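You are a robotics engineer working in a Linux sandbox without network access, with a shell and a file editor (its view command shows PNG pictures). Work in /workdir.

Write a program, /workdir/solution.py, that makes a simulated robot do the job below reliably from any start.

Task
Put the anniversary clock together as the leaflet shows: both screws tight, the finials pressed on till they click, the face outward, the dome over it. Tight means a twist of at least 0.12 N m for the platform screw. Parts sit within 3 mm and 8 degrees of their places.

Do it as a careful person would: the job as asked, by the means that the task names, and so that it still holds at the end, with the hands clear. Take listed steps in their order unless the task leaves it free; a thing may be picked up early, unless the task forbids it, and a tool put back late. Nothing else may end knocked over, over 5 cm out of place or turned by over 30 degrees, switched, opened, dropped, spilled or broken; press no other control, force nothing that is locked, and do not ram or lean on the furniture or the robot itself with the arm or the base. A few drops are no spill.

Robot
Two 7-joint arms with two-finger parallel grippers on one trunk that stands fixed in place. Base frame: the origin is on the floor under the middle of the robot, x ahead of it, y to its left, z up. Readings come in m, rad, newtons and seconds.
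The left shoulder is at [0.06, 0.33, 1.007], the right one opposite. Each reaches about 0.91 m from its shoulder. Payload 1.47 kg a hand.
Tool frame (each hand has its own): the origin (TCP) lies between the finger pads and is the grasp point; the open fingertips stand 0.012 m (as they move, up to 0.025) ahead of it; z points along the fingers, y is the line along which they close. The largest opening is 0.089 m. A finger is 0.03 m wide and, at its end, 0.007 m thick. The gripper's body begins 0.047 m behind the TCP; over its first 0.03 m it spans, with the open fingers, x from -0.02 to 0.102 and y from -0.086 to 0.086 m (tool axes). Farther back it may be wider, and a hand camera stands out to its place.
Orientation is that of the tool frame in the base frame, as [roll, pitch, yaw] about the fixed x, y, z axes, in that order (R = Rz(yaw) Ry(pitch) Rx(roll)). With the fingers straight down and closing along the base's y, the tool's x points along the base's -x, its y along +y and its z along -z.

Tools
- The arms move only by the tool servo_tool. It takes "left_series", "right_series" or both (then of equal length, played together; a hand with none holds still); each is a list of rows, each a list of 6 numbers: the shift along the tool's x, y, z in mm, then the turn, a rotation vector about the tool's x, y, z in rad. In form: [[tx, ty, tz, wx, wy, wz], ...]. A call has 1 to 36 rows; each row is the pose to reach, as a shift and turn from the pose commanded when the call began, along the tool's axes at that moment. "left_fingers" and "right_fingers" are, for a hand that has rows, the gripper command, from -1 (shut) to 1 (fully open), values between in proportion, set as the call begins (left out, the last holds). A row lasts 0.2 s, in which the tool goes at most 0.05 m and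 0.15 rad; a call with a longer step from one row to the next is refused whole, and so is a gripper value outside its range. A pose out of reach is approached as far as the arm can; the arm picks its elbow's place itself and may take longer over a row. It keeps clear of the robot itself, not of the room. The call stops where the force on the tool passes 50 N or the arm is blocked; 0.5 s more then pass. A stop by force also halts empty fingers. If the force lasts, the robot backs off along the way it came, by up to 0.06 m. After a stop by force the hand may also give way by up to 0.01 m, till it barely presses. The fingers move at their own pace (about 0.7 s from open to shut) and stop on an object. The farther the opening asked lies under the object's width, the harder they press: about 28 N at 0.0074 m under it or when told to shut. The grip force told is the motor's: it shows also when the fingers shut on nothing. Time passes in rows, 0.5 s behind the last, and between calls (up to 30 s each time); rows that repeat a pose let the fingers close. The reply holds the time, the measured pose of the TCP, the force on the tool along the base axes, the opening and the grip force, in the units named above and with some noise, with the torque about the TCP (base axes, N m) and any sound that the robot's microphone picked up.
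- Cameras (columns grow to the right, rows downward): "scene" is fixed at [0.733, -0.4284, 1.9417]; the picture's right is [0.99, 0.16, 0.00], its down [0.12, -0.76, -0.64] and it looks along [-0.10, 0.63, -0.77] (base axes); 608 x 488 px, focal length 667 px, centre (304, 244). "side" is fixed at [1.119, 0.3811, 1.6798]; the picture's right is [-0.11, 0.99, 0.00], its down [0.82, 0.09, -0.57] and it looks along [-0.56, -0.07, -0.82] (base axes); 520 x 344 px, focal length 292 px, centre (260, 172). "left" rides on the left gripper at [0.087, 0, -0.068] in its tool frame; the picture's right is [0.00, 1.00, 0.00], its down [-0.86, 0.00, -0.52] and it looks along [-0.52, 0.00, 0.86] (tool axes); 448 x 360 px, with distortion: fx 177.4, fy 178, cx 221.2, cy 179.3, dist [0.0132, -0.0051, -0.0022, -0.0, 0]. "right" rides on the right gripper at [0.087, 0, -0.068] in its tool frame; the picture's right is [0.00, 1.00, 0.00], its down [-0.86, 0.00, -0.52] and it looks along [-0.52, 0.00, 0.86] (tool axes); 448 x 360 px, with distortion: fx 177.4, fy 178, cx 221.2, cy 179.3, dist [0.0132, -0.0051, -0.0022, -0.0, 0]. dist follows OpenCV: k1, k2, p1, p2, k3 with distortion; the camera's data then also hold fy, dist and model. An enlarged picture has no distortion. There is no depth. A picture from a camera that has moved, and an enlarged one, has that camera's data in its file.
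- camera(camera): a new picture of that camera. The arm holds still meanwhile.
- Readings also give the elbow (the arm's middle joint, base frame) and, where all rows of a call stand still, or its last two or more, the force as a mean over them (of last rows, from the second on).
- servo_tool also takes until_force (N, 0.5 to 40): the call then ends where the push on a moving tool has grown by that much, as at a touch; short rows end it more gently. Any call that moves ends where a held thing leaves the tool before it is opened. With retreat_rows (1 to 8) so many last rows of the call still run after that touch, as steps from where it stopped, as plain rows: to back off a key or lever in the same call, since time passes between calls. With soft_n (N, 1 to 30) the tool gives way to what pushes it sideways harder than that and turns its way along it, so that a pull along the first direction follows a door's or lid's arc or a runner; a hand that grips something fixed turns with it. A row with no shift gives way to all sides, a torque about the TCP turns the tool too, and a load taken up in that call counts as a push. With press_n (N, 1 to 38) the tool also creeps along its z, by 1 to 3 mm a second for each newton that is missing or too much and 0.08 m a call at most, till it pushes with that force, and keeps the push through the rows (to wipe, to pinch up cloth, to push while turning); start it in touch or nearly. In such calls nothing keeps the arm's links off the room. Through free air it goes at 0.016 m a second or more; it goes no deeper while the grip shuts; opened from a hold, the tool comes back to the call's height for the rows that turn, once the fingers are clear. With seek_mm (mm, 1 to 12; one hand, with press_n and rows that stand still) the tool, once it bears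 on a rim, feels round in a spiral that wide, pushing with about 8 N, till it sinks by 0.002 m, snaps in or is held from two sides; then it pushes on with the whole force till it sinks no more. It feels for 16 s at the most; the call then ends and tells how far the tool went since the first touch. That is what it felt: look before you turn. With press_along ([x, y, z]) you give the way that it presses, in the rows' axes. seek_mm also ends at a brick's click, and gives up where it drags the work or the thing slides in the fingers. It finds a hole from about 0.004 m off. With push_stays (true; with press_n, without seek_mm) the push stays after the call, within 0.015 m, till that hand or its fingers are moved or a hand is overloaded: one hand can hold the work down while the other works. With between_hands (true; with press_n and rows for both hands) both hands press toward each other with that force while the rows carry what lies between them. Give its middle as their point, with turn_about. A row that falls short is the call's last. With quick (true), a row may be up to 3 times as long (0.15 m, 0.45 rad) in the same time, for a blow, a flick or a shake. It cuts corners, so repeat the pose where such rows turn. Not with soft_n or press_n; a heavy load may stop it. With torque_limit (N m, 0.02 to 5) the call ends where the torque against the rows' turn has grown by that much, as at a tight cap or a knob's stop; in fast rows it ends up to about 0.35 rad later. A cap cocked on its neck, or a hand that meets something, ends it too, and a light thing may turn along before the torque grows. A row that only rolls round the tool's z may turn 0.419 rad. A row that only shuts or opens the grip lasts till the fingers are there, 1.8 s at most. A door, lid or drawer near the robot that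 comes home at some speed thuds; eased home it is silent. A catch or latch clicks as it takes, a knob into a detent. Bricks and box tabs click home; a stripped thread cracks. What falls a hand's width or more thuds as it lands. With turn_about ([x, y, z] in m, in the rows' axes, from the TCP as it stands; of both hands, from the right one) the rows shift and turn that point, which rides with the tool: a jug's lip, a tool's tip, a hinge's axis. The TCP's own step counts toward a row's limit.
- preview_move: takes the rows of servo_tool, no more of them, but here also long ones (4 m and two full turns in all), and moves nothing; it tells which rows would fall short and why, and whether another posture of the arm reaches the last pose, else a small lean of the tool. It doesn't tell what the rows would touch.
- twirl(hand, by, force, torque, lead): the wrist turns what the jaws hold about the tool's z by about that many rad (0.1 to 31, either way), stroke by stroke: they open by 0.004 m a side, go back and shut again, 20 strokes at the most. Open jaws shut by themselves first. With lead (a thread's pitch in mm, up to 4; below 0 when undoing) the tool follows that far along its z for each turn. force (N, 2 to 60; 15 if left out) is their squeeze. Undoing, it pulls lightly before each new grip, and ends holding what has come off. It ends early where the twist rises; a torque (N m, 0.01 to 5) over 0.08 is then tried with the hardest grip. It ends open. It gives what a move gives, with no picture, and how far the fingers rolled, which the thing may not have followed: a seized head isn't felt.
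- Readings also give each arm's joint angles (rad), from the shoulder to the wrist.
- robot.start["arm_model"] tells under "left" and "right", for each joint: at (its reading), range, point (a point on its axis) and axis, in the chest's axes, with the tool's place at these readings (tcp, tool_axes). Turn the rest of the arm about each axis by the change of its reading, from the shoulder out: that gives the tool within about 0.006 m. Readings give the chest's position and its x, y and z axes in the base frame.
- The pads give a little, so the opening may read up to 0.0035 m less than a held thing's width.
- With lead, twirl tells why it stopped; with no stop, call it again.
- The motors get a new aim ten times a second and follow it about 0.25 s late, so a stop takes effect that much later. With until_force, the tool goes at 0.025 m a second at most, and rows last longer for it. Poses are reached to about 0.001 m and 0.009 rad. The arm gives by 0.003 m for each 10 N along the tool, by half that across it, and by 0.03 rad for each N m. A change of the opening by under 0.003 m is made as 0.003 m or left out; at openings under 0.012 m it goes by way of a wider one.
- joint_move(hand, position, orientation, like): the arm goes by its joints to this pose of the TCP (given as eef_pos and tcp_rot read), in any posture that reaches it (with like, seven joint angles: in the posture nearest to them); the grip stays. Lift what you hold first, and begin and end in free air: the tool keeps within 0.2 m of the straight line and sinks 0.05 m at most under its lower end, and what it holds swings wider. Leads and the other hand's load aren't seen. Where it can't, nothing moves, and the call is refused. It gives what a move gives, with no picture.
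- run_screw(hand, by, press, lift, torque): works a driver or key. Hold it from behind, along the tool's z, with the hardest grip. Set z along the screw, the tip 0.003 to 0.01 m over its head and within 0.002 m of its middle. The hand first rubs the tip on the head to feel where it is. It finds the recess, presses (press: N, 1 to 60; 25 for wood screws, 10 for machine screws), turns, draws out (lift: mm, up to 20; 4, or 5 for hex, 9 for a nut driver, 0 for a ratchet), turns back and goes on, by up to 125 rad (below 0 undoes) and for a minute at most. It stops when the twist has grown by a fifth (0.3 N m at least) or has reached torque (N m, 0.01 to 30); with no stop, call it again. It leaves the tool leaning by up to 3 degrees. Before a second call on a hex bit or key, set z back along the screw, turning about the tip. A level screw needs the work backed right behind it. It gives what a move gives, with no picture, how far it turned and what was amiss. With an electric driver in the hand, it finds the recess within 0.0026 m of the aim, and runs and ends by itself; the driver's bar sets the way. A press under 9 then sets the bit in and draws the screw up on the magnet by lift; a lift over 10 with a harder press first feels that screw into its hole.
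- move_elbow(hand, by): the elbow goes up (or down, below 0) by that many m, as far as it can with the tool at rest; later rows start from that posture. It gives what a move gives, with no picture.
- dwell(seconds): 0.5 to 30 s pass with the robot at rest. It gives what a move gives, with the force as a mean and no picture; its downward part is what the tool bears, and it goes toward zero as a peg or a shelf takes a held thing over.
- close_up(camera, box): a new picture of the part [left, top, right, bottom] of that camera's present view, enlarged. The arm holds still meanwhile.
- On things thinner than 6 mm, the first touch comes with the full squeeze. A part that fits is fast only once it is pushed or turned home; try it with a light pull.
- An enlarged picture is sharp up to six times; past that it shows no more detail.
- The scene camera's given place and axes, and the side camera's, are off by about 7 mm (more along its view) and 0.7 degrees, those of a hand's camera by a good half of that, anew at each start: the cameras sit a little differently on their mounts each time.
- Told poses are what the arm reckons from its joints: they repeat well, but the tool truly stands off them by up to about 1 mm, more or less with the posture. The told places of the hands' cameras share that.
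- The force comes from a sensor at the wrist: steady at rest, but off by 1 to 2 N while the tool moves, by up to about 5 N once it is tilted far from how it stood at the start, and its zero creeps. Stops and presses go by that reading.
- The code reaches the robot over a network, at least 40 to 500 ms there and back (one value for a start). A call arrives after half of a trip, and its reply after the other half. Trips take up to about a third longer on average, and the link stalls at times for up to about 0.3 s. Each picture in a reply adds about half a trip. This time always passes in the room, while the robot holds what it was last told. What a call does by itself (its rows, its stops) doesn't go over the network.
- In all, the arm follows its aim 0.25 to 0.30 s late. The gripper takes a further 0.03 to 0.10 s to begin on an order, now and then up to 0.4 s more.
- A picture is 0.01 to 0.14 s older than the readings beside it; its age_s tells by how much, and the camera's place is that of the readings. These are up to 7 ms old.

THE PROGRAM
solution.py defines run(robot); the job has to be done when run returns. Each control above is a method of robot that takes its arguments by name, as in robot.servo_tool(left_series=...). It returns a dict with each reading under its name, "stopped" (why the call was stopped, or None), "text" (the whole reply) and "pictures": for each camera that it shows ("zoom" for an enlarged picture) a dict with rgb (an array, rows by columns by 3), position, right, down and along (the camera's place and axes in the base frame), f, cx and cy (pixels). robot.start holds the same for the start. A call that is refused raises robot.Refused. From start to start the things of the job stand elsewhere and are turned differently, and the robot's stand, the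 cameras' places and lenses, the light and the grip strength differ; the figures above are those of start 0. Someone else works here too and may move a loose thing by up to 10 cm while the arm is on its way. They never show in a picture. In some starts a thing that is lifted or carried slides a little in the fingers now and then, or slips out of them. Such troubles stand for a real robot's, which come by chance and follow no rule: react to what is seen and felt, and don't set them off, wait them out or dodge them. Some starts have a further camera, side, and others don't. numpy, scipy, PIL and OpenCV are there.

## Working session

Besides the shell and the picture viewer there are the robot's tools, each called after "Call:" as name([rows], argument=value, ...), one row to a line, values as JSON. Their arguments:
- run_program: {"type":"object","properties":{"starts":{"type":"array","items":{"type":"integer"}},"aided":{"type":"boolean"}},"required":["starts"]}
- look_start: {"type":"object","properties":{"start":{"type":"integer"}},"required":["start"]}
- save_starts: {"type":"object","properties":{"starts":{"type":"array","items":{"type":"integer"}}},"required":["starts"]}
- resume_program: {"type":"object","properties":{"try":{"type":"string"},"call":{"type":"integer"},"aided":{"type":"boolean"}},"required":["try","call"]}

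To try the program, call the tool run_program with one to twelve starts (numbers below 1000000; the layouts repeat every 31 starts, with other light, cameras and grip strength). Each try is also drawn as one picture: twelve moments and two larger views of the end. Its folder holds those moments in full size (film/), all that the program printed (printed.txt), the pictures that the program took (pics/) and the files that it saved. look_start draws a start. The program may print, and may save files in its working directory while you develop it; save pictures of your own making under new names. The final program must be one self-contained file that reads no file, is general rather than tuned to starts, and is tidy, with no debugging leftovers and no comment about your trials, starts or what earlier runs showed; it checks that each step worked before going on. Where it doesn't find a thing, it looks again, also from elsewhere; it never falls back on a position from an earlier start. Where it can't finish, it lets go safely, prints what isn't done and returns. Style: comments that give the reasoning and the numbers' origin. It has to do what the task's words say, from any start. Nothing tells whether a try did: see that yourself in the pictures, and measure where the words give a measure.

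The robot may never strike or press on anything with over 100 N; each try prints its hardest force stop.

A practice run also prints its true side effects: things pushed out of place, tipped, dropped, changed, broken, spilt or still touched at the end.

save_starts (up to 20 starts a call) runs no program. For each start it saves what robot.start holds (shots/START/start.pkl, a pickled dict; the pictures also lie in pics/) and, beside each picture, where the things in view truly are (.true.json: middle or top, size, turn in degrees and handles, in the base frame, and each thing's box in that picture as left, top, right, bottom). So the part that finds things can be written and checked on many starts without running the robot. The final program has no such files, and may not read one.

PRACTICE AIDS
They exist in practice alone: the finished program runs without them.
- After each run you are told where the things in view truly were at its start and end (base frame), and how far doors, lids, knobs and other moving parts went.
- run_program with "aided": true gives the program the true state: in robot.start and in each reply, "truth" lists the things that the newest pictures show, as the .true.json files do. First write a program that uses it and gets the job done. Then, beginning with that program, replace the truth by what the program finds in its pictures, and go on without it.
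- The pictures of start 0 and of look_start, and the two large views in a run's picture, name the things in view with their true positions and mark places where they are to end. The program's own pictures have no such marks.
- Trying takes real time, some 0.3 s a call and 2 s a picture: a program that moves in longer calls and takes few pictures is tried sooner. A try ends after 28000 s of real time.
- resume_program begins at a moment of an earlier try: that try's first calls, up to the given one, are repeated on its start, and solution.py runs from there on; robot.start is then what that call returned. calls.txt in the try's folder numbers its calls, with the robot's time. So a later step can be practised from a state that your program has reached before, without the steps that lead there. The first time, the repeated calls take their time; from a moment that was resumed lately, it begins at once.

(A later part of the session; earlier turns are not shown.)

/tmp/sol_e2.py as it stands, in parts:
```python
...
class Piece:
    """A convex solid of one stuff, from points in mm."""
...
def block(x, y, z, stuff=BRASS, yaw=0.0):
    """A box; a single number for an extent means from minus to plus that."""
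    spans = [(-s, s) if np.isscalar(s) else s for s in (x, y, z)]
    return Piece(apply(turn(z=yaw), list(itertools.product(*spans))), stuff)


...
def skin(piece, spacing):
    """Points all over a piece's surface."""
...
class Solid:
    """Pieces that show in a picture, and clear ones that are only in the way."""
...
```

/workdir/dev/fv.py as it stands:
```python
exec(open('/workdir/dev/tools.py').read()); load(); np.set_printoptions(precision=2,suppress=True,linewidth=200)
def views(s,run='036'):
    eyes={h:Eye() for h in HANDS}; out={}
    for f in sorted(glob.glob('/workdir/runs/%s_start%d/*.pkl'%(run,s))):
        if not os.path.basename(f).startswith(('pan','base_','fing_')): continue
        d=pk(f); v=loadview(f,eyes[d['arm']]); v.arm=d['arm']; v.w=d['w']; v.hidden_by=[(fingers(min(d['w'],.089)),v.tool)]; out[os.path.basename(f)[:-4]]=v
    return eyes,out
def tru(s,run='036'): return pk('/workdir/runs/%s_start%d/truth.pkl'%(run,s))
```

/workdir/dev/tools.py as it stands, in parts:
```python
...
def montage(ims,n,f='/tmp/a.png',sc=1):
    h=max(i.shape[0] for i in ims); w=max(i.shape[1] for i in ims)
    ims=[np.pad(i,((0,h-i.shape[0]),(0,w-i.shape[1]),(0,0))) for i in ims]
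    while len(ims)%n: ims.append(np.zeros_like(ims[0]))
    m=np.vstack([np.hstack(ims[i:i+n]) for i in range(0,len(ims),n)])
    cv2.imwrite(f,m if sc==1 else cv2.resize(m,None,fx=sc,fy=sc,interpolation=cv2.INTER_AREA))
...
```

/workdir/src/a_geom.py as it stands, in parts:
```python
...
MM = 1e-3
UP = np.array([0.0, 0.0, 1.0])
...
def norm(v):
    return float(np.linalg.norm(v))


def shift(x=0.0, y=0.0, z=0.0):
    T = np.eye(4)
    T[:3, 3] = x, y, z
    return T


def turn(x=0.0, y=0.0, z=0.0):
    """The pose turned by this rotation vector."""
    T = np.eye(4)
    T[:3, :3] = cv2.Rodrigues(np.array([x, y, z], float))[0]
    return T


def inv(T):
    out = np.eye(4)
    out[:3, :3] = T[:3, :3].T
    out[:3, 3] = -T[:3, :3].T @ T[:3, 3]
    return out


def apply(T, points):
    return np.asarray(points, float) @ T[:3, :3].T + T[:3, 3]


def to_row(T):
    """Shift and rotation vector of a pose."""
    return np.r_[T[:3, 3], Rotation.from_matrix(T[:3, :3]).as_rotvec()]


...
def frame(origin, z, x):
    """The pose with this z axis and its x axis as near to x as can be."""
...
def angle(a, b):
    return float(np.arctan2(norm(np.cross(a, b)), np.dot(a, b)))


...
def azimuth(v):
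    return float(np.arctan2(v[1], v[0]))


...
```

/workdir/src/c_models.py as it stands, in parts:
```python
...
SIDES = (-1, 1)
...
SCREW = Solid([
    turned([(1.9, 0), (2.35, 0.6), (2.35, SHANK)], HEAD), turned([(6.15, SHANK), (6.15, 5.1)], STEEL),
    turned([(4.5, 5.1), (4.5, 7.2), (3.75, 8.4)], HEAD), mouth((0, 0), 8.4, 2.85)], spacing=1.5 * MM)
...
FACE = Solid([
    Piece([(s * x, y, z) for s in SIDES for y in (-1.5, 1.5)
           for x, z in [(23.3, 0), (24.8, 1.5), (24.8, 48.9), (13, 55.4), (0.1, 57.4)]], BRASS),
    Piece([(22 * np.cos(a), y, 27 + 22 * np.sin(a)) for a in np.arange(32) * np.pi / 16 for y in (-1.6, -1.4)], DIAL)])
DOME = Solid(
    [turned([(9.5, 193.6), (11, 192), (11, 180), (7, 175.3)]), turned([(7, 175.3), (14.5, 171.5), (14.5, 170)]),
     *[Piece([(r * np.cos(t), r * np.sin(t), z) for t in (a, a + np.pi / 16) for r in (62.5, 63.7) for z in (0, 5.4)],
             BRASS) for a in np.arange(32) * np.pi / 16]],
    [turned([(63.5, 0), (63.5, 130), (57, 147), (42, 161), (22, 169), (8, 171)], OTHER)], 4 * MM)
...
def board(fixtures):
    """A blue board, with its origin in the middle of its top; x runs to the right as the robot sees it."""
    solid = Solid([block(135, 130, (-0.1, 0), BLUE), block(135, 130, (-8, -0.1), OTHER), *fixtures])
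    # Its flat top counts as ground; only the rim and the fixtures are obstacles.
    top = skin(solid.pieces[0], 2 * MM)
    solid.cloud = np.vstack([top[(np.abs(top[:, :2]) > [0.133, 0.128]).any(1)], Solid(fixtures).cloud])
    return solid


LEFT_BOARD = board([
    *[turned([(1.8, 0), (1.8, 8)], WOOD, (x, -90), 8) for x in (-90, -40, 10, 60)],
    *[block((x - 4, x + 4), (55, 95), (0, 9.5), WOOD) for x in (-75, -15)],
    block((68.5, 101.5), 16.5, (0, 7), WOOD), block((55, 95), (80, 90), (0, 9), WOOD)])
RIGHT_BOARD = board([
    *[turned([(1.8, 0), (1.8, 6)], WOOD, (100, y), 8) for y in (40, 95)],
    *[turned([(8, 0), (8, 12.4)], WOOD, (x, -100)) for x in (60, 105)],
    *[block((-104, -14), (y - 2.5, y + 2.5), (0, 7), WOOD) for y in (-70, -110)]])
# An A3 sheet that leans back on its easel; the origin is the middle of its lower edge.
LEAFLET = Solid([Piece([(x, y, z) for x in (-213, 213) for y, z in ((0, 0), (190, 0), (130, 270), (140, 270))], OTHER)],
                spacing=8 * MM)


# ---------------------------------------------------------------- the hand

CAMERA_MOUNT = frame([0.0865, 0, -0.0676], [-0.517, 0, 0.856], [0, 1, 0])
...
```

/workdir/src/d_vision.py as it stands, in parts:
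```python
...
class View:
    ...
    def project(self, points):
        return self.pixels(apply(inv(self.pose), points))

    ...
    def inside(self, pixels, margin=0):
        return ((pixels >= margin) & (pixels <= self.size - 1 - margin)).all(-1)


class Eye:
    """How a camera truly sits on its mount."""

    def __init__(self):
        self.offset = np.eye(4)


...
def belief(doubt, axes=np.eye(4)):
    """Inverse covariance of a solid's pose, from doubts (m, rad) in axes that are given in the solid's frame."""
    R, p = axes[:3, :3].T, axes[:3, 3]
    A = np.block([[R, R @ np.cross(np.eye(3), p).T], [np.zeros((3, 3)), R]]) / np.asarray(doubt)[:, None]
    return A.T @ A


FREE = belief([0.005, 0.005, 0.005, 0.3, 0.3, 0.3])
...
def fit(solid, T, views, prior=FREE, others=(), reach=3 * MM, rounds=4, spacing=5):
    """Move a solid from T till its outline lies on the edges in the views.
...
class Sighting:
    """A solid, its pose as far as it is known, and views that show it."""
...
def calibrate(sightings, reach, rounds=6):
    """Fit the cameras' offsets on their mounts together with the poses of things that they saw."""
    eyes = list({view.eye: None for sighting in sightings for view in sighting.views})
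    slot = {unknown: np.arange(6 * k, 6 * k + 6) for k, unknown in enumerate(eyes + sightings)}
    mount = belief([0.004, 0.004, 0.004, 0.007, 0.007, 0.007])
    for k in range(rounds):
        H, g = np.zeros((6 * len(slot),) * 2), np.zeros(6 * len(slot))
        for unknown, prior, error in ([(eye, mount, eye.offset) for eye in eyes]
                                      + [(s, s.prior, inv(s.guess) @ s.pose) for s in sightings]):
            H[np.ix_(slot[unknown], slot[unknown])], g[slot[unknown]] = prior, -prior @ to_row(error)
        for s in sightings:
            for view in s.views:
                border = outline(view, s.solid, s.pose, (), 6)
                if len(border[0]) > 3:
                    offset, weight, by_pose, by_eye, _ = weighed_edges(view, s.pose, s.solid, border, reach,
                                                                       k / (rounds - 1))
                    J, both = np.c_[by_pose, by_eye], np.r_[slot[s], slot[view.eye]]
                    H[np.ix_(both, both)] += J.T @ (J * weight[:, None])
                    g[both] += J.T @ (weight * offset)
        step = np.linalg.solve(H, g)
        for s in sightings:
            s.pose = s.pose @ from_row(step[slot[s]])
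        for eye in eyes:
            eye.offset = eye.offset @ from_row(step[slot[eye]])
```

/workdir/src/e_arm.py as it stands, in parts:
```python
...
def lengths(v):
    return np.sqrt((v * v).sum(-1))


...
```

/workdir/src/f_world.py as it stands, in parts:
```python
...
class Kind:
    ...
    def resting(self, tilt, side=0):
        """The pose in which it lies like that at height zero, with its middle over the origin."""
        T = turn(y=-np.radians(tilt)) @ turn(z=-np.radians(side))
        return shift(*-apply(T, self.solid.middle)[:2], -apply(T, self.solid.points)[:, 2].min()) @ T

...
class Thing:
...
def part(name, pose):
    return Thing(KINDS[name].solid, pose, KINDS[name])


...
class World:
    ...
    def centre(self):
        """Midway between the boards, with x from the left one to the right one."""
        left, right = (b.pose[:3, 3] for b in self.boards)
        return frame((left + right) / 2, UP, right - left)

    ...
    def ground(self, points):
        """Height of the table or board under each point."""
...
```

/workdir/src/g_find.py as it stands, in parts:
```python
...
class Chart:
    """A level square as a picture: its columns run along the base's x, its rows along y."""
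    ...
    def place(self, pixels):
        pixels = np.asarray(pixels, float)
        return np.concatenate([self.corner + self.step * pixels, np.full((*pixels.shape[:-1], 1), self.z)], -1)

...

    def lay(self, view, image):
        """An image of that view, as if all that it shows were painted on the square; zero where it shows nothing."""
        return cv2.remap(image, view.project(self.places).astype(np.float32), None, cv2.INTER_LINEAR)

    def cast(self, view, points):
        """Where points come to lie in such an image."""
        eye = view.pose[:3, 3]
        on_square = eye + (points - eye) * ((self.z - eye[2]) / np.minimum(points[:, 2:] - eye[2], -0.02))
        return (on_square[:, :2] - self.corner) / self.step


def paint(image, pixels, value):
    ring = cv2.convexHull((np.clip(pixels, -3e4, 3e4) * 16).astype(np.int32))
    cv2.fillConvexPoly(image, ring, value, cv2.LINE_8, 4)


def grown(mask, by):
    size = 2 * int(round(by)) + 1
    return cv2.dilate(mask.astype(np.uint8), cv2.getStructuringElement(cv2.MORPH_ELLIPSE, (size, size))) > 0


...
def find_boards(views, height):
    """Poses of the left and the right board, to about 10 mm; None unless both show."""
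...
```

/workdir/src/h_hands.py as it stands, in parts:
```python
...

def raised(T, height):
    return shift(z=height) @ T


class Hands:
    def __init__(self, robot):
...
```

View /tmp/a.png

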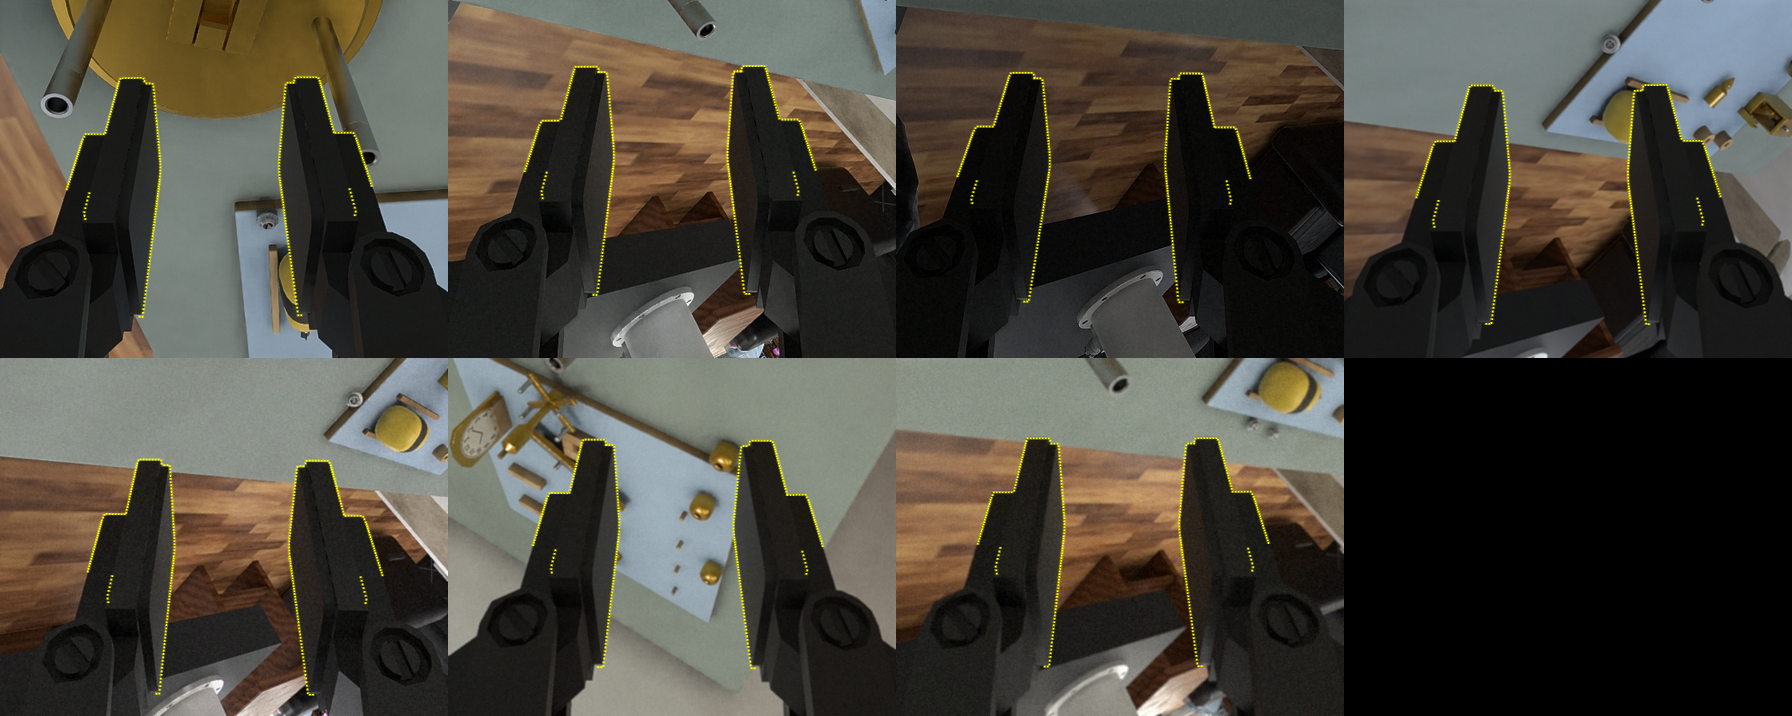

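```bash
cd /workdir && python - <<'E'
p='src/d_vision.py'; s=open(p).read()
s=s.replace("mount = belief([0.004, 0.004, 0.004, 0.007, 0.007, 0.007])","mount = belief([0.004, 0.004, 0.006, 0.007, 0.007, 0.007])")
s=s.replace('''    """How a camera truly sits on its mount."""

    def __init__(self):
        self.offset = np.eye(4)
''','''    """How a camera truly sits on its mount, and how red the bare table looks to it."""

    def __init__(self):
        self.offset, self.table_red = np.eye(4), 0.0
''')
open(p,'w').write(s)
p='src/c_models.py'; s=open(p).read()
s=s.replace('''    solid = Solid([block(135, 130, (-0.1, 0), BLUE), block(135, 130, (-8, -0.1), OTHER), *fixtures])
''','''    sides = [side for s in SIDES for side in (block((s * 134, s * 135), 130, (-8, -0.1), OTHER),
                                              block(135, (s * 129, s * 130), (-8, -0.1), OTHER))]
    solid = Solid([block(135, 130, (-0.1, 0), BLUE), *sides, *fixtures])
''')
a=s.index('LEAFLET = '); b=s.index('# ---------------------------------------------------------------- the hand')
s=s[:a]+'''LEAFLET = Solid(
    [Piece([(x, y, z) for x in (-210, 210) for y, z in ((0, 0), (1, 0), (130, 267), (131, 267))], DIAL)],
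    [Piece([(x, y, z) for x in (-210, 210) for y, z in ((0, 0), (190, 0), (131, 267))], OTHER)], 8 * MM)


'''+s[b:]
open(p,'w').write(s)
p='src/g_find.py'; s=open(p).read()
s=s.rstrip()+'''


def match_kernel(image, chart, half, shape, yaws):
    """The best score and pose of a level pattern; shape gives its weights from x and y in its own frame."""
    places, best = Chart([0, 0, 0], half, chart.step).places, (-np.inf, None)
    for yaw in yaws:
        x, y, _ = np.moveaxis(apply(turn(z=-yaw), places), -1, 0)
        within, without = shape(x, y)
        scores = cv2.filter2D(image, -1, np.float32(within / within.sum() - without / without.sum()),
                              borderType=cv2.BORDER_CONSTANT)
        if scores.max() > best[0]:
            best = scores.max(), shift(*chart.place(np.unravel_index(scores.argmax(), scores.shape)[::-1])) @ turn(z=yaw)
    return best


def rough_poses(kind):
    """The ways in which a part may be met with, 15 degrees apart."""
    rests = list(kind.rests) + {
        "face": [np.eye(4)],    # in its holder
        "platform": [raised(kind.rests[0], 0.0095), kind.resting(10), kind.resting(20, 90)]}.get(kind.name, [])
    return [yaw @ rest for rest in rests for yaw in ROUND[:1 if kind.round and abs(rest[2, 2]) > 0.999 else None]]


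class Search:
    """Views laid onto one chart of the table, in which parts are told by their silhouettes.

    What stands out from the ground is its redness, (r - g) / (r + g). Counted from the green table's,
    it is -0.02 on the boards, 0.035 on steel and paper and over 0.07 on brass and wood.
    """

    def __init__(self, world, views, centre, half, step):
        self.world, self.chart = world, Chart([*centre[:2], world.table + 4 * MM], half, step)
        self.views, self.red, self.open = views, [], []
        for view in views:
            # The hand fills the picture from 9 degrees under the camera's axis down.
            shown = view.rgb.any(2) & (np.arange(view.size[1])[:, None] < view.centre[1] + 0.16 * view.f)
            steep = lengths(self.chart.places - view.pose[:3, 3]) < 1.7 * (view.pose[2, 3] - self.chart.z)
            self.red.append(self.chart.lay(view, view.tones[..., 2]) - view.eye.table_red)
            self.open.append(np.float32((self.chart.lay(view, np.float32(shown)) > 0.99) & steep))

    def keep_to(self, top):
        """Heed only what lies within this outline of the table's top."""
        mask = np.zeros_like(self.open[0])
        paint(mask, (top - self.chart.corner) / self.chart.step, 1)
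        self.open = [weights * mask for weights in self.open]

    def explain(self, thing, margin=2 * MM):
        """From now on, pass over the pixels that a known thing accounts for."""
        for view, weights in zip(self.views, self.open):
            for piece in thing.solid.pieces:
                if piece.stuff != BLUE:
                    paint(weights, self.chart.cast(view, apply(thing.pose, piece.points)), 0, margin / self.chart.step)

    def clues(self, k, steel, window=np.s_[:]):
        """+1 where view k shows that stuff, -1 where it shows bare ground, 0 where it can't tell."""
        scale = ([0.008, 0.028, 0.06, 0.09], [-1, 1, 1, -0.5]) if steel else ([0.008, 0.03, 0.07], [-1, 0.3, 1])
        return np.float32(np.interp(self.red[k][window], *scale) * self.open[k][window])

    def mean_red(self):
        return np.float32(sum(np.clip(red, -0.03, 0.06) * weights for red, weights in zip(self.red, self.open))
                          / np.maximum(sum(self.open), 1))

    # ------------------------------------------------------------ the large things

    def table_top(self):
        bare = np.uint8((self.mean_red() < 0.015) & (sum(self.open) > 0))
        labels, _ = ndimage.label(~grown(bare == 0, 0.01 / self.chart.step))
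        largest = grown(labels == np.bincount(labels[labels > 0]).argmax(), 0.008 / self.chart.step)
        return self.chart.place(cv2.convexHull(cv2.findNonZero(np.uint8(largest)))[:, 0])[:, :2]

    def leaflet(self):
        """By its lower edge: paper behind it, and bare table before it and beyond its ends."""
        def shape(x, y):
            sheet = (np.abs(x) < 0.21) & (y > 0) & (y < 0.025)
            return sheet, (np.abs(x) < 0.25) & (np.abs(y) < 0.025) & ~sheet

        facing = azimuth(self.world.centre[:3, 0])
        score, pose = match_kernel(self.mean_red(), self.chart, 0.26, shape, facing + np.radians(np.arange(-30, 31, 1.5)))
        return Thing(LEAFLET, raised(pose, -4 * MM)) if score > 0.02 else None

    def dome(self):
        """By the brass ring at its foot; the glass hardly shows."""
        def shape(x, y):
            off = np.abs(np.hypot(x, y) - 0.063)
            return off < 0.002, (off > 0.005) & (off < 0.009)

        score, pose = match_kernel(self.mean_red(), self.chart, 0.075, shape, [0])
        pose[2, 3] = self.world.ground(apply(pose, DOME.points)).max()
        self.dome_score = score
        return part("dome", pose) if score > 0.008 else None

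    # ------------------------------------------------------------ the parts

    def agreement(self, places):
        """From -1 to 1: how much the views agree that something not yet explained is at these places."""
        total, count = 0, 0
        for view, red, weights in zip(self.views, self.red, self.open):
            at = np.float32(self.chart.cast(view, places.reshape(-1, 3)).reshape(*places.shape[:-1], 2))
            red, weights = (cv2.remap(image, at, None, cv2.INTER_LINEAR) for image in (red, weights))
            total, count = total + np.clip((red - 0.018) / 0.01, -1, 1) * weights, count + weights
        return np.float32(total / np.maximum(count, 1.4))

    def sites(self):
        """Where the views agree on something low over the ground, the bulkiest first."""
        step, sites = self.chart.step, []
        for height in (4 * MM, 22 * MM):
            places = self.chart.places.copy()
            places[..., 2] = self.world.ground(places) + height
            filled = np.float32(cv2.GaussianBlur(self.agreement(places), (0, 0), 1.5 * MM / step) > 0.5)
            bulk = cv2.GaussianBlur(filled, (0, 0), 6 * MM / step) * filled
            peaks = (bulk == ndimage.maximum_filter(bulk, int(0.014 / step))) & (bulk > 0.06)
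            sites += list(places[peaks][np.argsort(-bulk[peaks])])
        return sites

    def match(self, solid, poses, reach):
        """The best of these poses, each shifted by up to reach: the area that speaks for it, that area's share
        of the silhouettes, and the pose."""
        chart, r, best = self.chart, int(reach / self.chart.step), (0.0, 0.0, None)
        middle = apply(poses[0], solid.middle)
        numbers = sorted(range(len(self.views)), key=lambda k: norm(self.views[k].pose[:3, 3] - middle))
        shown = [k for k in numbers if self.open[k][chart.about(middle, solid.radius)].mean() > 0.15][:3]
        window = chart.about(middle, 2.5 * solid.radius + reach + 0.01)
        corner = np.array([window[1].start, window[0].start])
        clues = {k: self.clues(k, solid is SCREW, window) for k in shown}
        pieces = [piece for piece in solid.pieces if piece.stuff != HOLE]
        points, cuts = np.vstack([piece.points for piece in pieces]), np.cumsum([len(piece.points) for piece in pieces])
        for T in poses:
            gain, area = np.zeros((2 * r + 1,) * 2), 0
            for k in shown:
                pixels = chart.cast(self.views[k], apply(T, points)) - corner
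                low, high = np.floor(pixels.min(0)).astype(int), np.ceil(pixels.max(0)).astype(int) + 1
                if (low >= r).all() and (high + r <= clues[k].shape[::-1]).all():
                    mask = np.zeros((high - low)[::-1], np.float32)
                    for ring in np.split(pixels - low, cuts[:-1]):
                        paint(mask, ring, 1)
                    gain += cv2.matchTemplate(clues[k][low[1] - r:high[1] + r, low[0] - r:high[0] + r], mask, cv2.TM_CCORR)
                    area += mask.sum()
            if gain.max() / max(len(shown), 1) * chart.step ** 2 > best[0]:
                row, column = np.unravel_index(gain.argmax(), gain.shape)
                best = (gain.max() / len(shown) * chart.step ** 2, gain.max() / area,
                        shift((column - r) * chart.step, (row - r) * chart.step) @ T)
        return best

    def identify(self, site, kinds):
        """The part that accounts best for what shows at a site, if any does so well enough."""
        foot, best = shift(*site[:2], self.world.ground(site)), (0.0, None)
        for kind in kinds:
            solid = kind.solid
            _, _, T = self.match(solid, [foot @ pose for pose in rough_poses(kind)], 0.6 * solid.radius + 4 * MM)
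            if T is not None:
                about = shift(*apply(T, solid.middle))
                lift = self.world.ground(about[:3, 3]) - foot[2, 3]
                gain, share, T = self.match(solid, [raised(about @ turn(z=a) @ inv(about) @ T, lift)
                                                    for a in (0, -0.09, 0.09)], 5 * MM)
                if share > 0.3 and gain > best[0]:
                    best = gain, part(kind.name, T)
                    best[1].score = gain * 1e6, share
        return best[1]

    def parts(self, kinds):
        """Find one part after another; the caller explains each before it asks for the next."""
        for site in self.sites():
            for _ in range(3):
                near = site + Chart([0, 0, 0], 2 * MM, MM).places
                thing = self.agreement(near).mean() > 0.3 and self.identify(site, kinds)
                if not thing:
                    break
                yield thing


'''
s=s.replace('''def paint(image, pixels, value):
    ring = cv2.convexHull((np.clip(pixels, -3e4, 3e4) * 16).astype(np.int32))
    cv2.fillConvexPoly(image, ring, value, cv2.LINE_8, 4)
''','''def paint(image, pixels, value, margin=0):
    ring = cv2.convexHull((np.clip(pixels, -3e4, 3e4) * 16).astype(np.int32))
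    cv2.fillConvexPoly(image, ring, value, cv2.LINE_8, 4)
    if margin:
        cv2.polylines(image, [ring], True, value, max(int(2 * margin), 1), cv2.LINE_8, 4)
''')
s=s.replace('''    def lay(self, view, image):''','''    def about(self, point, half):
        """The rows and columns round a point."""
        column, row = np.clip((point[:2] - self.corner) / self.step, 0, self.n - 1)
        return tuple(slice(max(int(c - half / self.step), 0), int(c + half / self.step) + 1) for c in (row, column))

    def lay(self, view, image):''')
open(p,'w').write(s)
p='src/h_hands.py'; s=open(p).read()
s=s.replace('''def raised(T, height):
    return shift(z=height) @ T


''','')
open(p,'w').write(s)
p='src/a_geom.py'; s=open(p).read()
s=s.replace('''def inv(T):''','''def raised(T, height):
    return shift(z=height) @ T


def inv(T):''')
open(p,'w').write(s)
E
cat > /tmp/t6.py <<'E'
exec(open('/workdir/dev/fv.py').read())
NAMES={'clock base':'base','pendulum':'pendulum','pendulum weight':'weight','pillar':'pillar','platform':'platform','clock movement':'movement','clock face':'face','clear dome':'dome','platform screw':'screw','finial':'finial','stubby screwdriver':'screwdriver'}
FIXED=belief([1e-5]*6)
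ims=[]
for s in map(int,sys.argv[1:]):
    eyes,V=views(s); pans=[v for k,v in V.items() if k.startswith('pan')]; t0=time.time()
    poses=find_boards(pans,.748)
    S=[Sighting(b,T,belief([.02,.02,.02,1e-3,1e-3,.1]),pans) for b,T in zip((LEFT_BOARD,RIGHT_BOARD),poses)]
    F=[]
    for k,v in V.items():
        if k.startswith('fing'): F.append(Sighting(v.hidden_by[0][0],v.tool,FIXED,[v])); v.hidden_by=[]
    calibrate(S,.014,6); calibrate(S+F,.006,6)
    W=World(np.mean([x.pose[2,3] for x in S])-.007); W.boards=[Thing(x.solid,x.pose) for x in S]
    ring=np.vstack([apply(b.pose,b.solid.cloud*1.15) for b in W.boards])
    for e in eyes.values():
        r=[v.tones[...,2][tuple(p[v.inside(p)].astype(int).T[::-1])] for v in pans if v.eye is e for p in [v.project(ring)]]
        if r: e.table_red=np.percentile(np.concatenate(r),40)
    c=Search(W,pans,W.centre[:3,3],.7,.004); top=c.table_top(); c.keep_to(top)
    for b in W.boards: c.explain(b)
    L=c.leaflet(); T0=L.pose; L.pose,sh=fit(LEAFLET,L.pose,pans,belief([.02,.01,.002,.05,.002,.05]),reach=.015,spacing=10)
    print(s,'red',[round(e.table_red,3) for e in eyes.values()],'leaflet',L.pose[:3,3],to_row(inv(T0)@L.pose)*1000,round(sh,2))
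    Q=Search(W,pans,W.centre[:3,3],.6,.0015); Q.keep_to(top)
    for b in W.boards: Q.explain(b)
    Q.explain(L,.008); found=[]
    def add(t):
        T0=t.pose; t.pose,sh=fit(t.solid,t.pose,pans,FREE,W.near(t.middle,t.solid.radius+.06),reach=.005,spacing=3); W.parts.append(t); Q.explain(t)
        tr=[x for x in tru(s) if NAMES.get(x['name'])==t.kind.name]; x=min(tr,key=lambda x:norm(t.middle-x['centre']),default=None)
        print('  %-11s'%t.kind.name,np.array(getattr(t,'score',(0,0))),'edges %.2f'%sh,'tilt %3.0f'%np.degrees(angle(t.pose[:3,2],UP)),'| true',x and x['tilt'],x and ((t.middle-x['centre'])*1000).round(),x and '' if x and norm(t.middle-x['centre'])<.008 else '  <<<<')
    for t in Q.parts([KINDS['base']]): add(t); break
    d=Q.dome(); print('  dome',round(Q.dome_score,4)); add(d)
    for t in Q.parts([k for n,k in KINDS.items() if n not in('base','dome')]): add(t)
    print('  n',len(W.parts),'time %.0f'%(time.time()-t0))
    im=cv2.applyColorMap(np.clip((Q.mean_red()+.03)/.09*255,0,255).astype(np.uint8),cv2.COLORMAP_TURBO); im[sum(Q.open)==0]=0; ims.append(im)
montage(ims,min(3,len(ims)),sc=.8)
E
python /tmp/t6.py 2 0
```

```text
2 red [np.float32(-0.053), np.float32(-0.042)] leaflet [0.88 0.1  0.75] [ -2.39  -2.75   8.14 -80.44  -1.74 -16.02] 0.76
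  base        [11446.5      0.68] edges 0.83 tilt   0 | true 0 [ 0.  0. -0.] 
  dome 0.0216
  dome        [0 0] edges 0.73 tilt   0 | true 0 [-1. -0.  0.] 
  movement    [3040.38    0.75] edges 0.09 tilt 102 | true 0 [381. 531. -24.]   <<<<
  movement    [2523.99    0.64] edges 0.08 tilt  97 | true 0 [374. 160. -15.]   <<<<
  movement    [2758.5     0.88] edges 0.85 tilt   0 | true 0 [-0.  2.  2.] 
  screwdriver [1406.84    0.61] edges 0.67 tilt  83 | true None None   <<<<
  platform    [2247.39    0.62] edges 0.84 tilt   0 | true 0 [0. 1. 0.] 
  pendulum    [914.42   0.84] edges 0.66 tilt   1 | true 1 [0. 0. 0.] 
  finial      [212.43   0.57] edges 0.89 tilt  91 | true 90 [ 0.  0. -0.] 
  pillar      [392.79   0.3 ] edges 0.07 tilt  92 | true 0 [ 276. -537.  -30.]   <<<<
  pillar      [712.51   0.76] edges 0.81 tilt   0 | true 0 [ 0. -0.  0.] 
  finial      [236.13   0.53] edges 0.97 tilt  91 | true 90 [-0.  0. -0.] 
  weight      [188.9    0.58] edges 0.80 tilt  90 | true 0 [ 1.  0. -0.] 
  pillar      [322.96   0.32] edges 0.83 tilt   1 | true 0 [ 0. -0. -0.] 
  weight      [240.02   0.72] edges 0.96 tilt   3 | true 0 [-0.  1.  1.] 
  weight      [262.14   0.81] edges 0.97 tilt   2 | true 0 [0. 0. 1.] 
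  screw       [121.4    0.79] edges 0.64 tilt  10 | true 180 [-1.  0. -1.] 
  weight      [159.81   0.47] edges 0.94 tilt   2 | true 0 [0. 1. 1.] 
  screw       [61.68  0.49] edges 0.67 tilt  16 | true 0 [-0. -0. -1.] 
  n 19 time 20
0 red [np.float32(-0.04), 0.0] leaflet [0.64 0.59 0.74] [  2.3    0.28   4.37 -66.96   1.71  10.77] 0.79
  base        [13969.02     0.84] edges 0.86 tilt   0 | true 0 [-0. -0.  0.] 
  dome 0.0154
  dome        [0 0] edges 0.72 tilt   5 | true 5 [ 1.  0. -1.] 
  movement    [2680.14    0.89] edges 0.86 tilt   0 | true 0 [ 1.  0. -0.] 
  platform    [2709.59    0.76] edges 0.84 tilt   7 | true 8 [-1.  0. -1.] 
  screwdriver [1094.72    0.46] edges 0.71 tilt  82 | true 0 [ 0. -1. -4.] 
  pillar      [479.19   0.35] edges 0.03 tilt  78 | true 0 [ 607. -158.  -26.]   <<<<
  weight      [342.43   0.93] edges 0.92 tilt   1 | true 0 [-1. -1.  1.] 
  finial      [344.17   0.78] edges 0.99 tilt  91 | true 90 [ 0.  0. -0.] 
  pillar      [520.64   0.46] edges 0.96 tilt   0 | true 0 [-0.  0. -0.] 
  finial      [322.2    0.79] edges 0.95 tilt  91 | true 90 [ 0. -0. -1.] 
  pendulum    [751.77   0.68] edges 0.73 tilt   1 | true 0 [-1.  0.  1.] 
  weight      [216.25   0.6 ] edges 0.96 tilt   2 | true 0 [-1. -0.  0.] 
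  pillar      [832.42   0.71] edges 0.94 tilt   0 | true 0 [-0.  0. -0.] 
  weight      [240.09   0.73] edges 0.97 tilt   1 | true 0 [-0. -0.  0.] 
  weight      [207.86   0.64] edges 0.99 tilt   1 | true 0 [-1. -0.  0.] 
  screw       [64.15  0.47] edges 0.52 tilt  40 | true 180 [-3.  2. -0.] 
  screw       [85.67  0.67] edges 0.13 tilt  70 | true 0 [-27. 484.  -6.]   <<<<
  n 17 time 19
```

View /tmp/a.png

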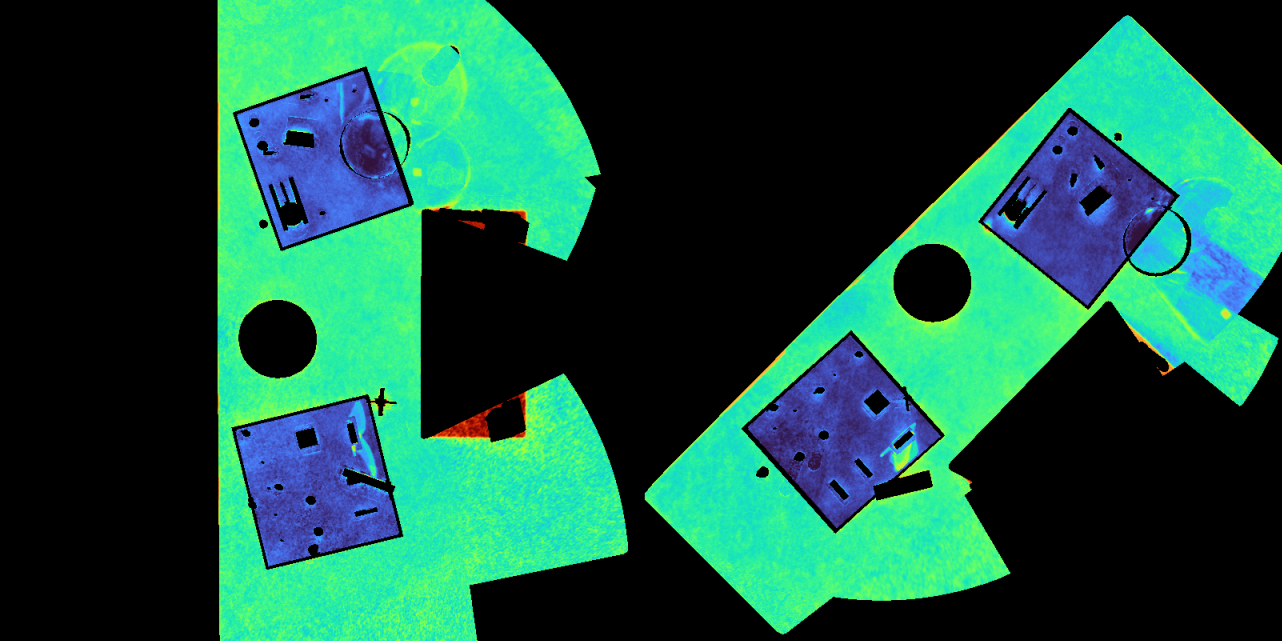

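```bash
cd /workdir && python - <<'E'
p='src/c_models.py'; s=open(p).read()
a=s.index('    sides = [side for'); b=s.index('    # Its flat top counts')
s=s[:a]+'''    solid = Solid([block(135, 130, (-8, -0.1), OTHER), block(135, 130, (-0.1, 0), BLUE), *fixtures])
'''+s[b:]
s=s.replace("top = skin(solid.pieces[0], 2 * MM)","top = skin(solid.pieces[1], 2 * MM)")
a=s.index('LEAFLET = '); b=s.index('# ---------------------------------------------------------------- the hand')
s=s[:a]+'''LEAFLET = Solid(
    [Piece([(x, y, z) for x in (-210, 210) for y, z in ((0, 0), (1, 0), (149, 257), (150, 257))], DIAL),
     Piece([(x, y, z) for x in (-210, 210) for y, z in ((8, 0), (190, 0), (152, 250))], OTHER)], spacing=8 * MM)


'''+s[b:]
open(p,'w').write(s)
p='src/g_find.py'; s=open(p).read()
s=s.replace('''            for piece in thing.solid.pieces:
                if piece.stuff != BLUE:
                    paint(weights, self.chart.cast(view, apply(thing.pose, piece.points)), 0, margin / self.chart.step)
''','''            left = np.ones_like(weights)
            for piece in thing.solid.pieces:
                ground = piece.stuff == BLUE
                paint(left, self.chart.cast(view, apply(thing.pose, piece.points)), int(ground),
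                      0 if ground else margin / self.chart.step)
            weights *= left
''')
s=s.replace("if share > 0.3 and gain > best[0]:","self.log.append((kind.name,round(gain*1e6),round(share,2)))\n                if share > 0.2 and gain > best[0]:")
s=s.replace("foot, best = shift(*site[:2], self.world.ground(site)), (0.0, None)","foot, best = shift(*site[:2], self.world.ground(site)), (0.0, None)\n        self.log=[]")
open(p,'w').write(s)
E
cat >> /tmp/t6.py <<'E'
f=[x for x in tru(s) if x['name']=='clock face'][0]; print(f)
st=np.array(Q.sites()); print(((st-f['centre'])*1000)[lengths(st-f['centre'])<.06])
T=shift(*f['centre'][:2],.748)@turn(z=np.radians(f['yaw'])); print(Q.match(FACE,[T],.005)[:2]); Q.identify(T[:3,3],[KINDS['face']]); print(Q.log)
w=Q.chart.about(T[:3,3],.09); montage([np.uint8(np.dstack([Q.clues(k,False,w)*127+128]*3)) for k in range(6)]+[Q.chart.lay(v,v.rgb)[w][:,:,::-1] for v in pans],6,sc=2.4)
E
python /tmp/t6.py 2 | tail -22
```

```text
2 red [np.float32(-0.053), np.float32(-0.042)] leaflet [0.88 0.1  0.75] [ -2.42  -2.69   8.02  -7.69  -2.04 -16.19] 0.78
  base        [11377.21     0.68] edges 0.82 tilt   0 | true 0 [ 0.  0. -0.] 
  dome 0.0224
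  dome        [0 0] edges 0.73 tilt   0 | true 0 [-1. -0.  0.] 
  movement    [2758.5     0.88] edges 0.85 tilt   0 | true 0 [-0.  2.  2.] 
  screwdriver [1406.84    0.61] edges 0.67 tilt  83 | true None None   <<<<
  platform    [2398.38    0.66] edges 0.85 tilt   0 | true 0 [0. 1. 0.] 
  pendulum    [941.41   0.86] edges 0.66 tilt   1 | true 1 [0. 0. 0.] 
  finial      [361.59   0.8 ] edges 0.97 tilt  91 | true 90 [-0.  0. -0.] 
  finial      [212.43   0.57] edges 0.89 tilt  91 | true 90 [ 0.  0. -0.] 
  pillar      [712.51   0.76] edges 0.81 tilt   0 | true 0 [ 0. -0.  0.] 
  weight      [275.4    0.88] edges 0.84 tilt   4 | true 0 [1. 1. 1.] 
  weight      [272.27   0.82] edges 0.96 tilt   4 | true 0 [-0.  1.  1.] 
  pillar      [335.71   0.33] edges 0.81 tilt   1 | true 0 [ 0.  0. -0.] 
  weight      [262.14   0.81] edges 0.97 tilt   2 | true 0 [0. 0. 1.] 
  weight      [266.59   0.76] edges 0.77 tilt  66 | true 0 [0. 0. 1.] 
  screw       [121.4    0.79] edges 0.64 tilt  10 | true 180 [-1.  0. -1.] 
  screw       [61.68  0.49] edges 0.67 tilt  16 | true 0 [-0. -0. -1.] 
  face        [238.72   0.24] edges 0.77 tilt   0 | true 0 [-0. -0.  1.] 
  n 17 time 18
{'name': 'clock face', 'centre': [0.744, 0.3, 0.776], 'size': [0.05, 0.003, 0.057], 'yaw': -104.0, 'tilt': 0, 'foot_top_z': [0.748, 0.805]}Traceback (most recent call last):
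  File "/tmp/t6.py", line 36, in <module>
    st=np.array(Q.sites()); print(((st-f['centre'])*1000)[lengths(st-f['centre'])<.06])
                                    ~~^~~~~~~~~~~~
ValueError: operands could not be broadcast together with shapes (0,) (3,) 
```

View /tmp/a.png

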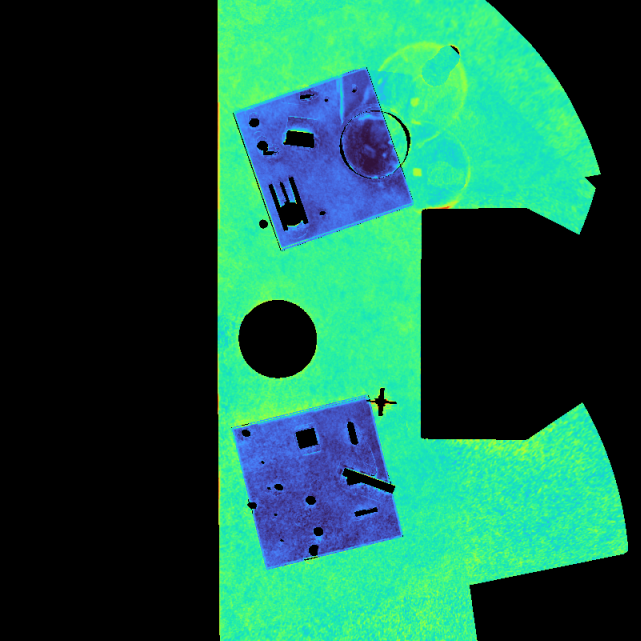

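```bash
cd /workdir && sed -i 's/share > 0.2 and/share > 0.12 and/' src/g_find.py && python - <<'E'
s=open('/tmp/t6.py').read()
s=s[:s.index("f=[x for x in tru(s)")]
s=s.replace("print('  %-11s'%t.kind.name,np.array(getattr(t,'score',(0,0))),'edges %.2f'%sh,'tilt %3.0f'%np.degrees(angle(t.pose[:3,2],UP)),'| true',x and x['tilt'],x and ((t.middle-x['centre'])*1000).round(),x and '' if x and norm(t.middle-x['centre'])<.008 else '  <<<<')",
"ok=x and norm(t.middle-x['centre'])<.005; print(' %s %.2f/%.2f'%(t.kind.name[:6],getattr(t,'score',(0,0))[1],sh)+(' t%.0f/%d'%(np.degrees(angle(t.pose[:3,2],UP)),x['tilt']) if ok and t.kind.name not in('weight','screw','screwdriver','finial') and abs(np.degrees(angle(t.pose[:3,2],UP))-x['tilt'])>3 else '')+('' if ok else ' <%s>'%t.middle.round(3).tolist()),end=';')")
open('/tmp/t6.py','w').write(s)
E
python /tmp/t6.py 0 3 4 7 10 14
```

```text
0 red [np.float32(-0.04), 0.0] leaflet [0.64 0.59 0.74] [2.3  0.25 4.86 6.18 1.66 9.73] 0.78
 base 0.84/0.86;  dome 0.0164
 dome 0.00/0.73; moveme 0.89/0.86; platfo 0.81/0.84; face 0.32/0.41 <[0.607, 0.26, 0.752]>; weight 0.93/0.92; pendul 0.76/0.73; finial 0.78/0.99; pillar 0.46/0.96; finial 0.79/0.95; weight 0.81/0.95; pillar 0.76/0.94; weight 0.73/0.97; weight 0.65/0.99; screw 0.47/0.52; screw 0.64/0.72; face 0.27/0.84;  n 17 time 19
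3 red [np.float32(-0.041), np.float32(-0.029)] leaflet [0.87 0.15 0.75] [ 5.92 -0.33  5.3   3.43 -0.03 13.12] 0.74
 base 0.98/0.82;  dome 0.0187
 dome 0.00/0.68; moveme 0.55/0.85; screwd 0.48/0.68; platfo 0.54/0.86; pendul 0.65/0.82; weight 0.89/0.77; face 0.34/0.33 <[0.648, 0.434, 0.774]>; weight 0.28/0.99; pillar 0.53/0.82; weight 0.36/0.96; finial 0.79/1.00; finial 0.55/0.93; weight 0.76/0.98; screw 0.55/0.68; screw 0.14/0.68; face 0.21/0.87;  n 17 time 19
4 red [np.float32(-0.044), np.float32(-0.056)] leaflet [0.92 0.31 0.74] [ 0.38  0.74  3.35  8.09  0.5  -2.73] 0.73
 base 0.97/0.85;  dome 0.0225
 dome 0.00/0.64; moveme 0.74/0.86; screwd 0.57/0.72; platfo 0.58/0.90; pendul 0.64/0.79; weight 0.87/0.77; weight 0.85/0.73; pillar 0.65/0.93; finial 0.59/0.94; finial 0.73/0.99; pillar 0.73/0.93; weight 0.48/0.99; weight 0.72/0.97; screw 0.37/0.55; face 0.27/0.68;  n 16 time 17
7 red [np.float32(-0.033), np.float32(-0.045)] leaflet [0.89 0.1  0.74] [-1.95  1.29  1.6  13.5  -1.82  2.16] 0.68
 base 0.88/0.86;  dome 0.0215
 dome 0.00/0.55; platfo 0.67/0.82; moveme 0.82/0.72; screwd 0.53/0.65 <[0.582, -0.191, 0.761]>; pendul 0.75/0.80; weight 0.73/0.89; finial 0.81/0.93; weight 0.84/0.64; pillar 0.72/0.86; pillar 0.40/0.83; weight 0.61/0.81; finial 0.74/0.93; weight 0.71/0.97; screw 0.45/0.61; screw 0.42/0.64; face 0.26/0.67;  n 17 time 19
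10 red [np.float32(-0.028), np.float32(-0.022)] leaflet [0.88 0.17 0.74] [ 1.52  2.01  0.83 17.48 -1.6  11.05] 0.66
 base 0.95/0.82;  dome 0.0204
 dome 0.00/0.70; moveme 0.94/0.83; screwd 0.57/0.68 <[0.586, -0.154, 0.76]>; platfo 0.92/0.87; pendul 0.78/0.55; weight 0.85/0.87; finial 0.52/0.93; weight 0.79/0.96; pillar 0.72/0.90; pillar 0.56/0.87; weight 0.78/0.96; weight 0.73/0.93; finial 0.41/0.93; screw 0.36/0.52; screw 0.51/0.56; face 0.26/0.88;  n 17 time 18
14 red [np.float32(-0.032), np.float32(-0.028)] leaflet [0.88 0.2  0.74] [ 1.31  1.87  0.6  16.97  0.29  5.79] 0.71
 base 0.97/0.82;  dome 0.0182
 dome 0.00/0.61; moveme 0.94/0.83; platfo 0.59/0.87; screwd 0.51/0.67; pendul 0.89/0.59; weight 0.87/0.69; weight 0.79/0.71; pillar 0.70/0.83; pillar 0.44/0.88; weight 0.80/0.96; weight 0.79/0.97; finial 0.46/0.88; finial 0.46/0.84; screw 0.76/0.63; screw 0.72/0.60; face 0.18/0.66;  n 17 time 22
```

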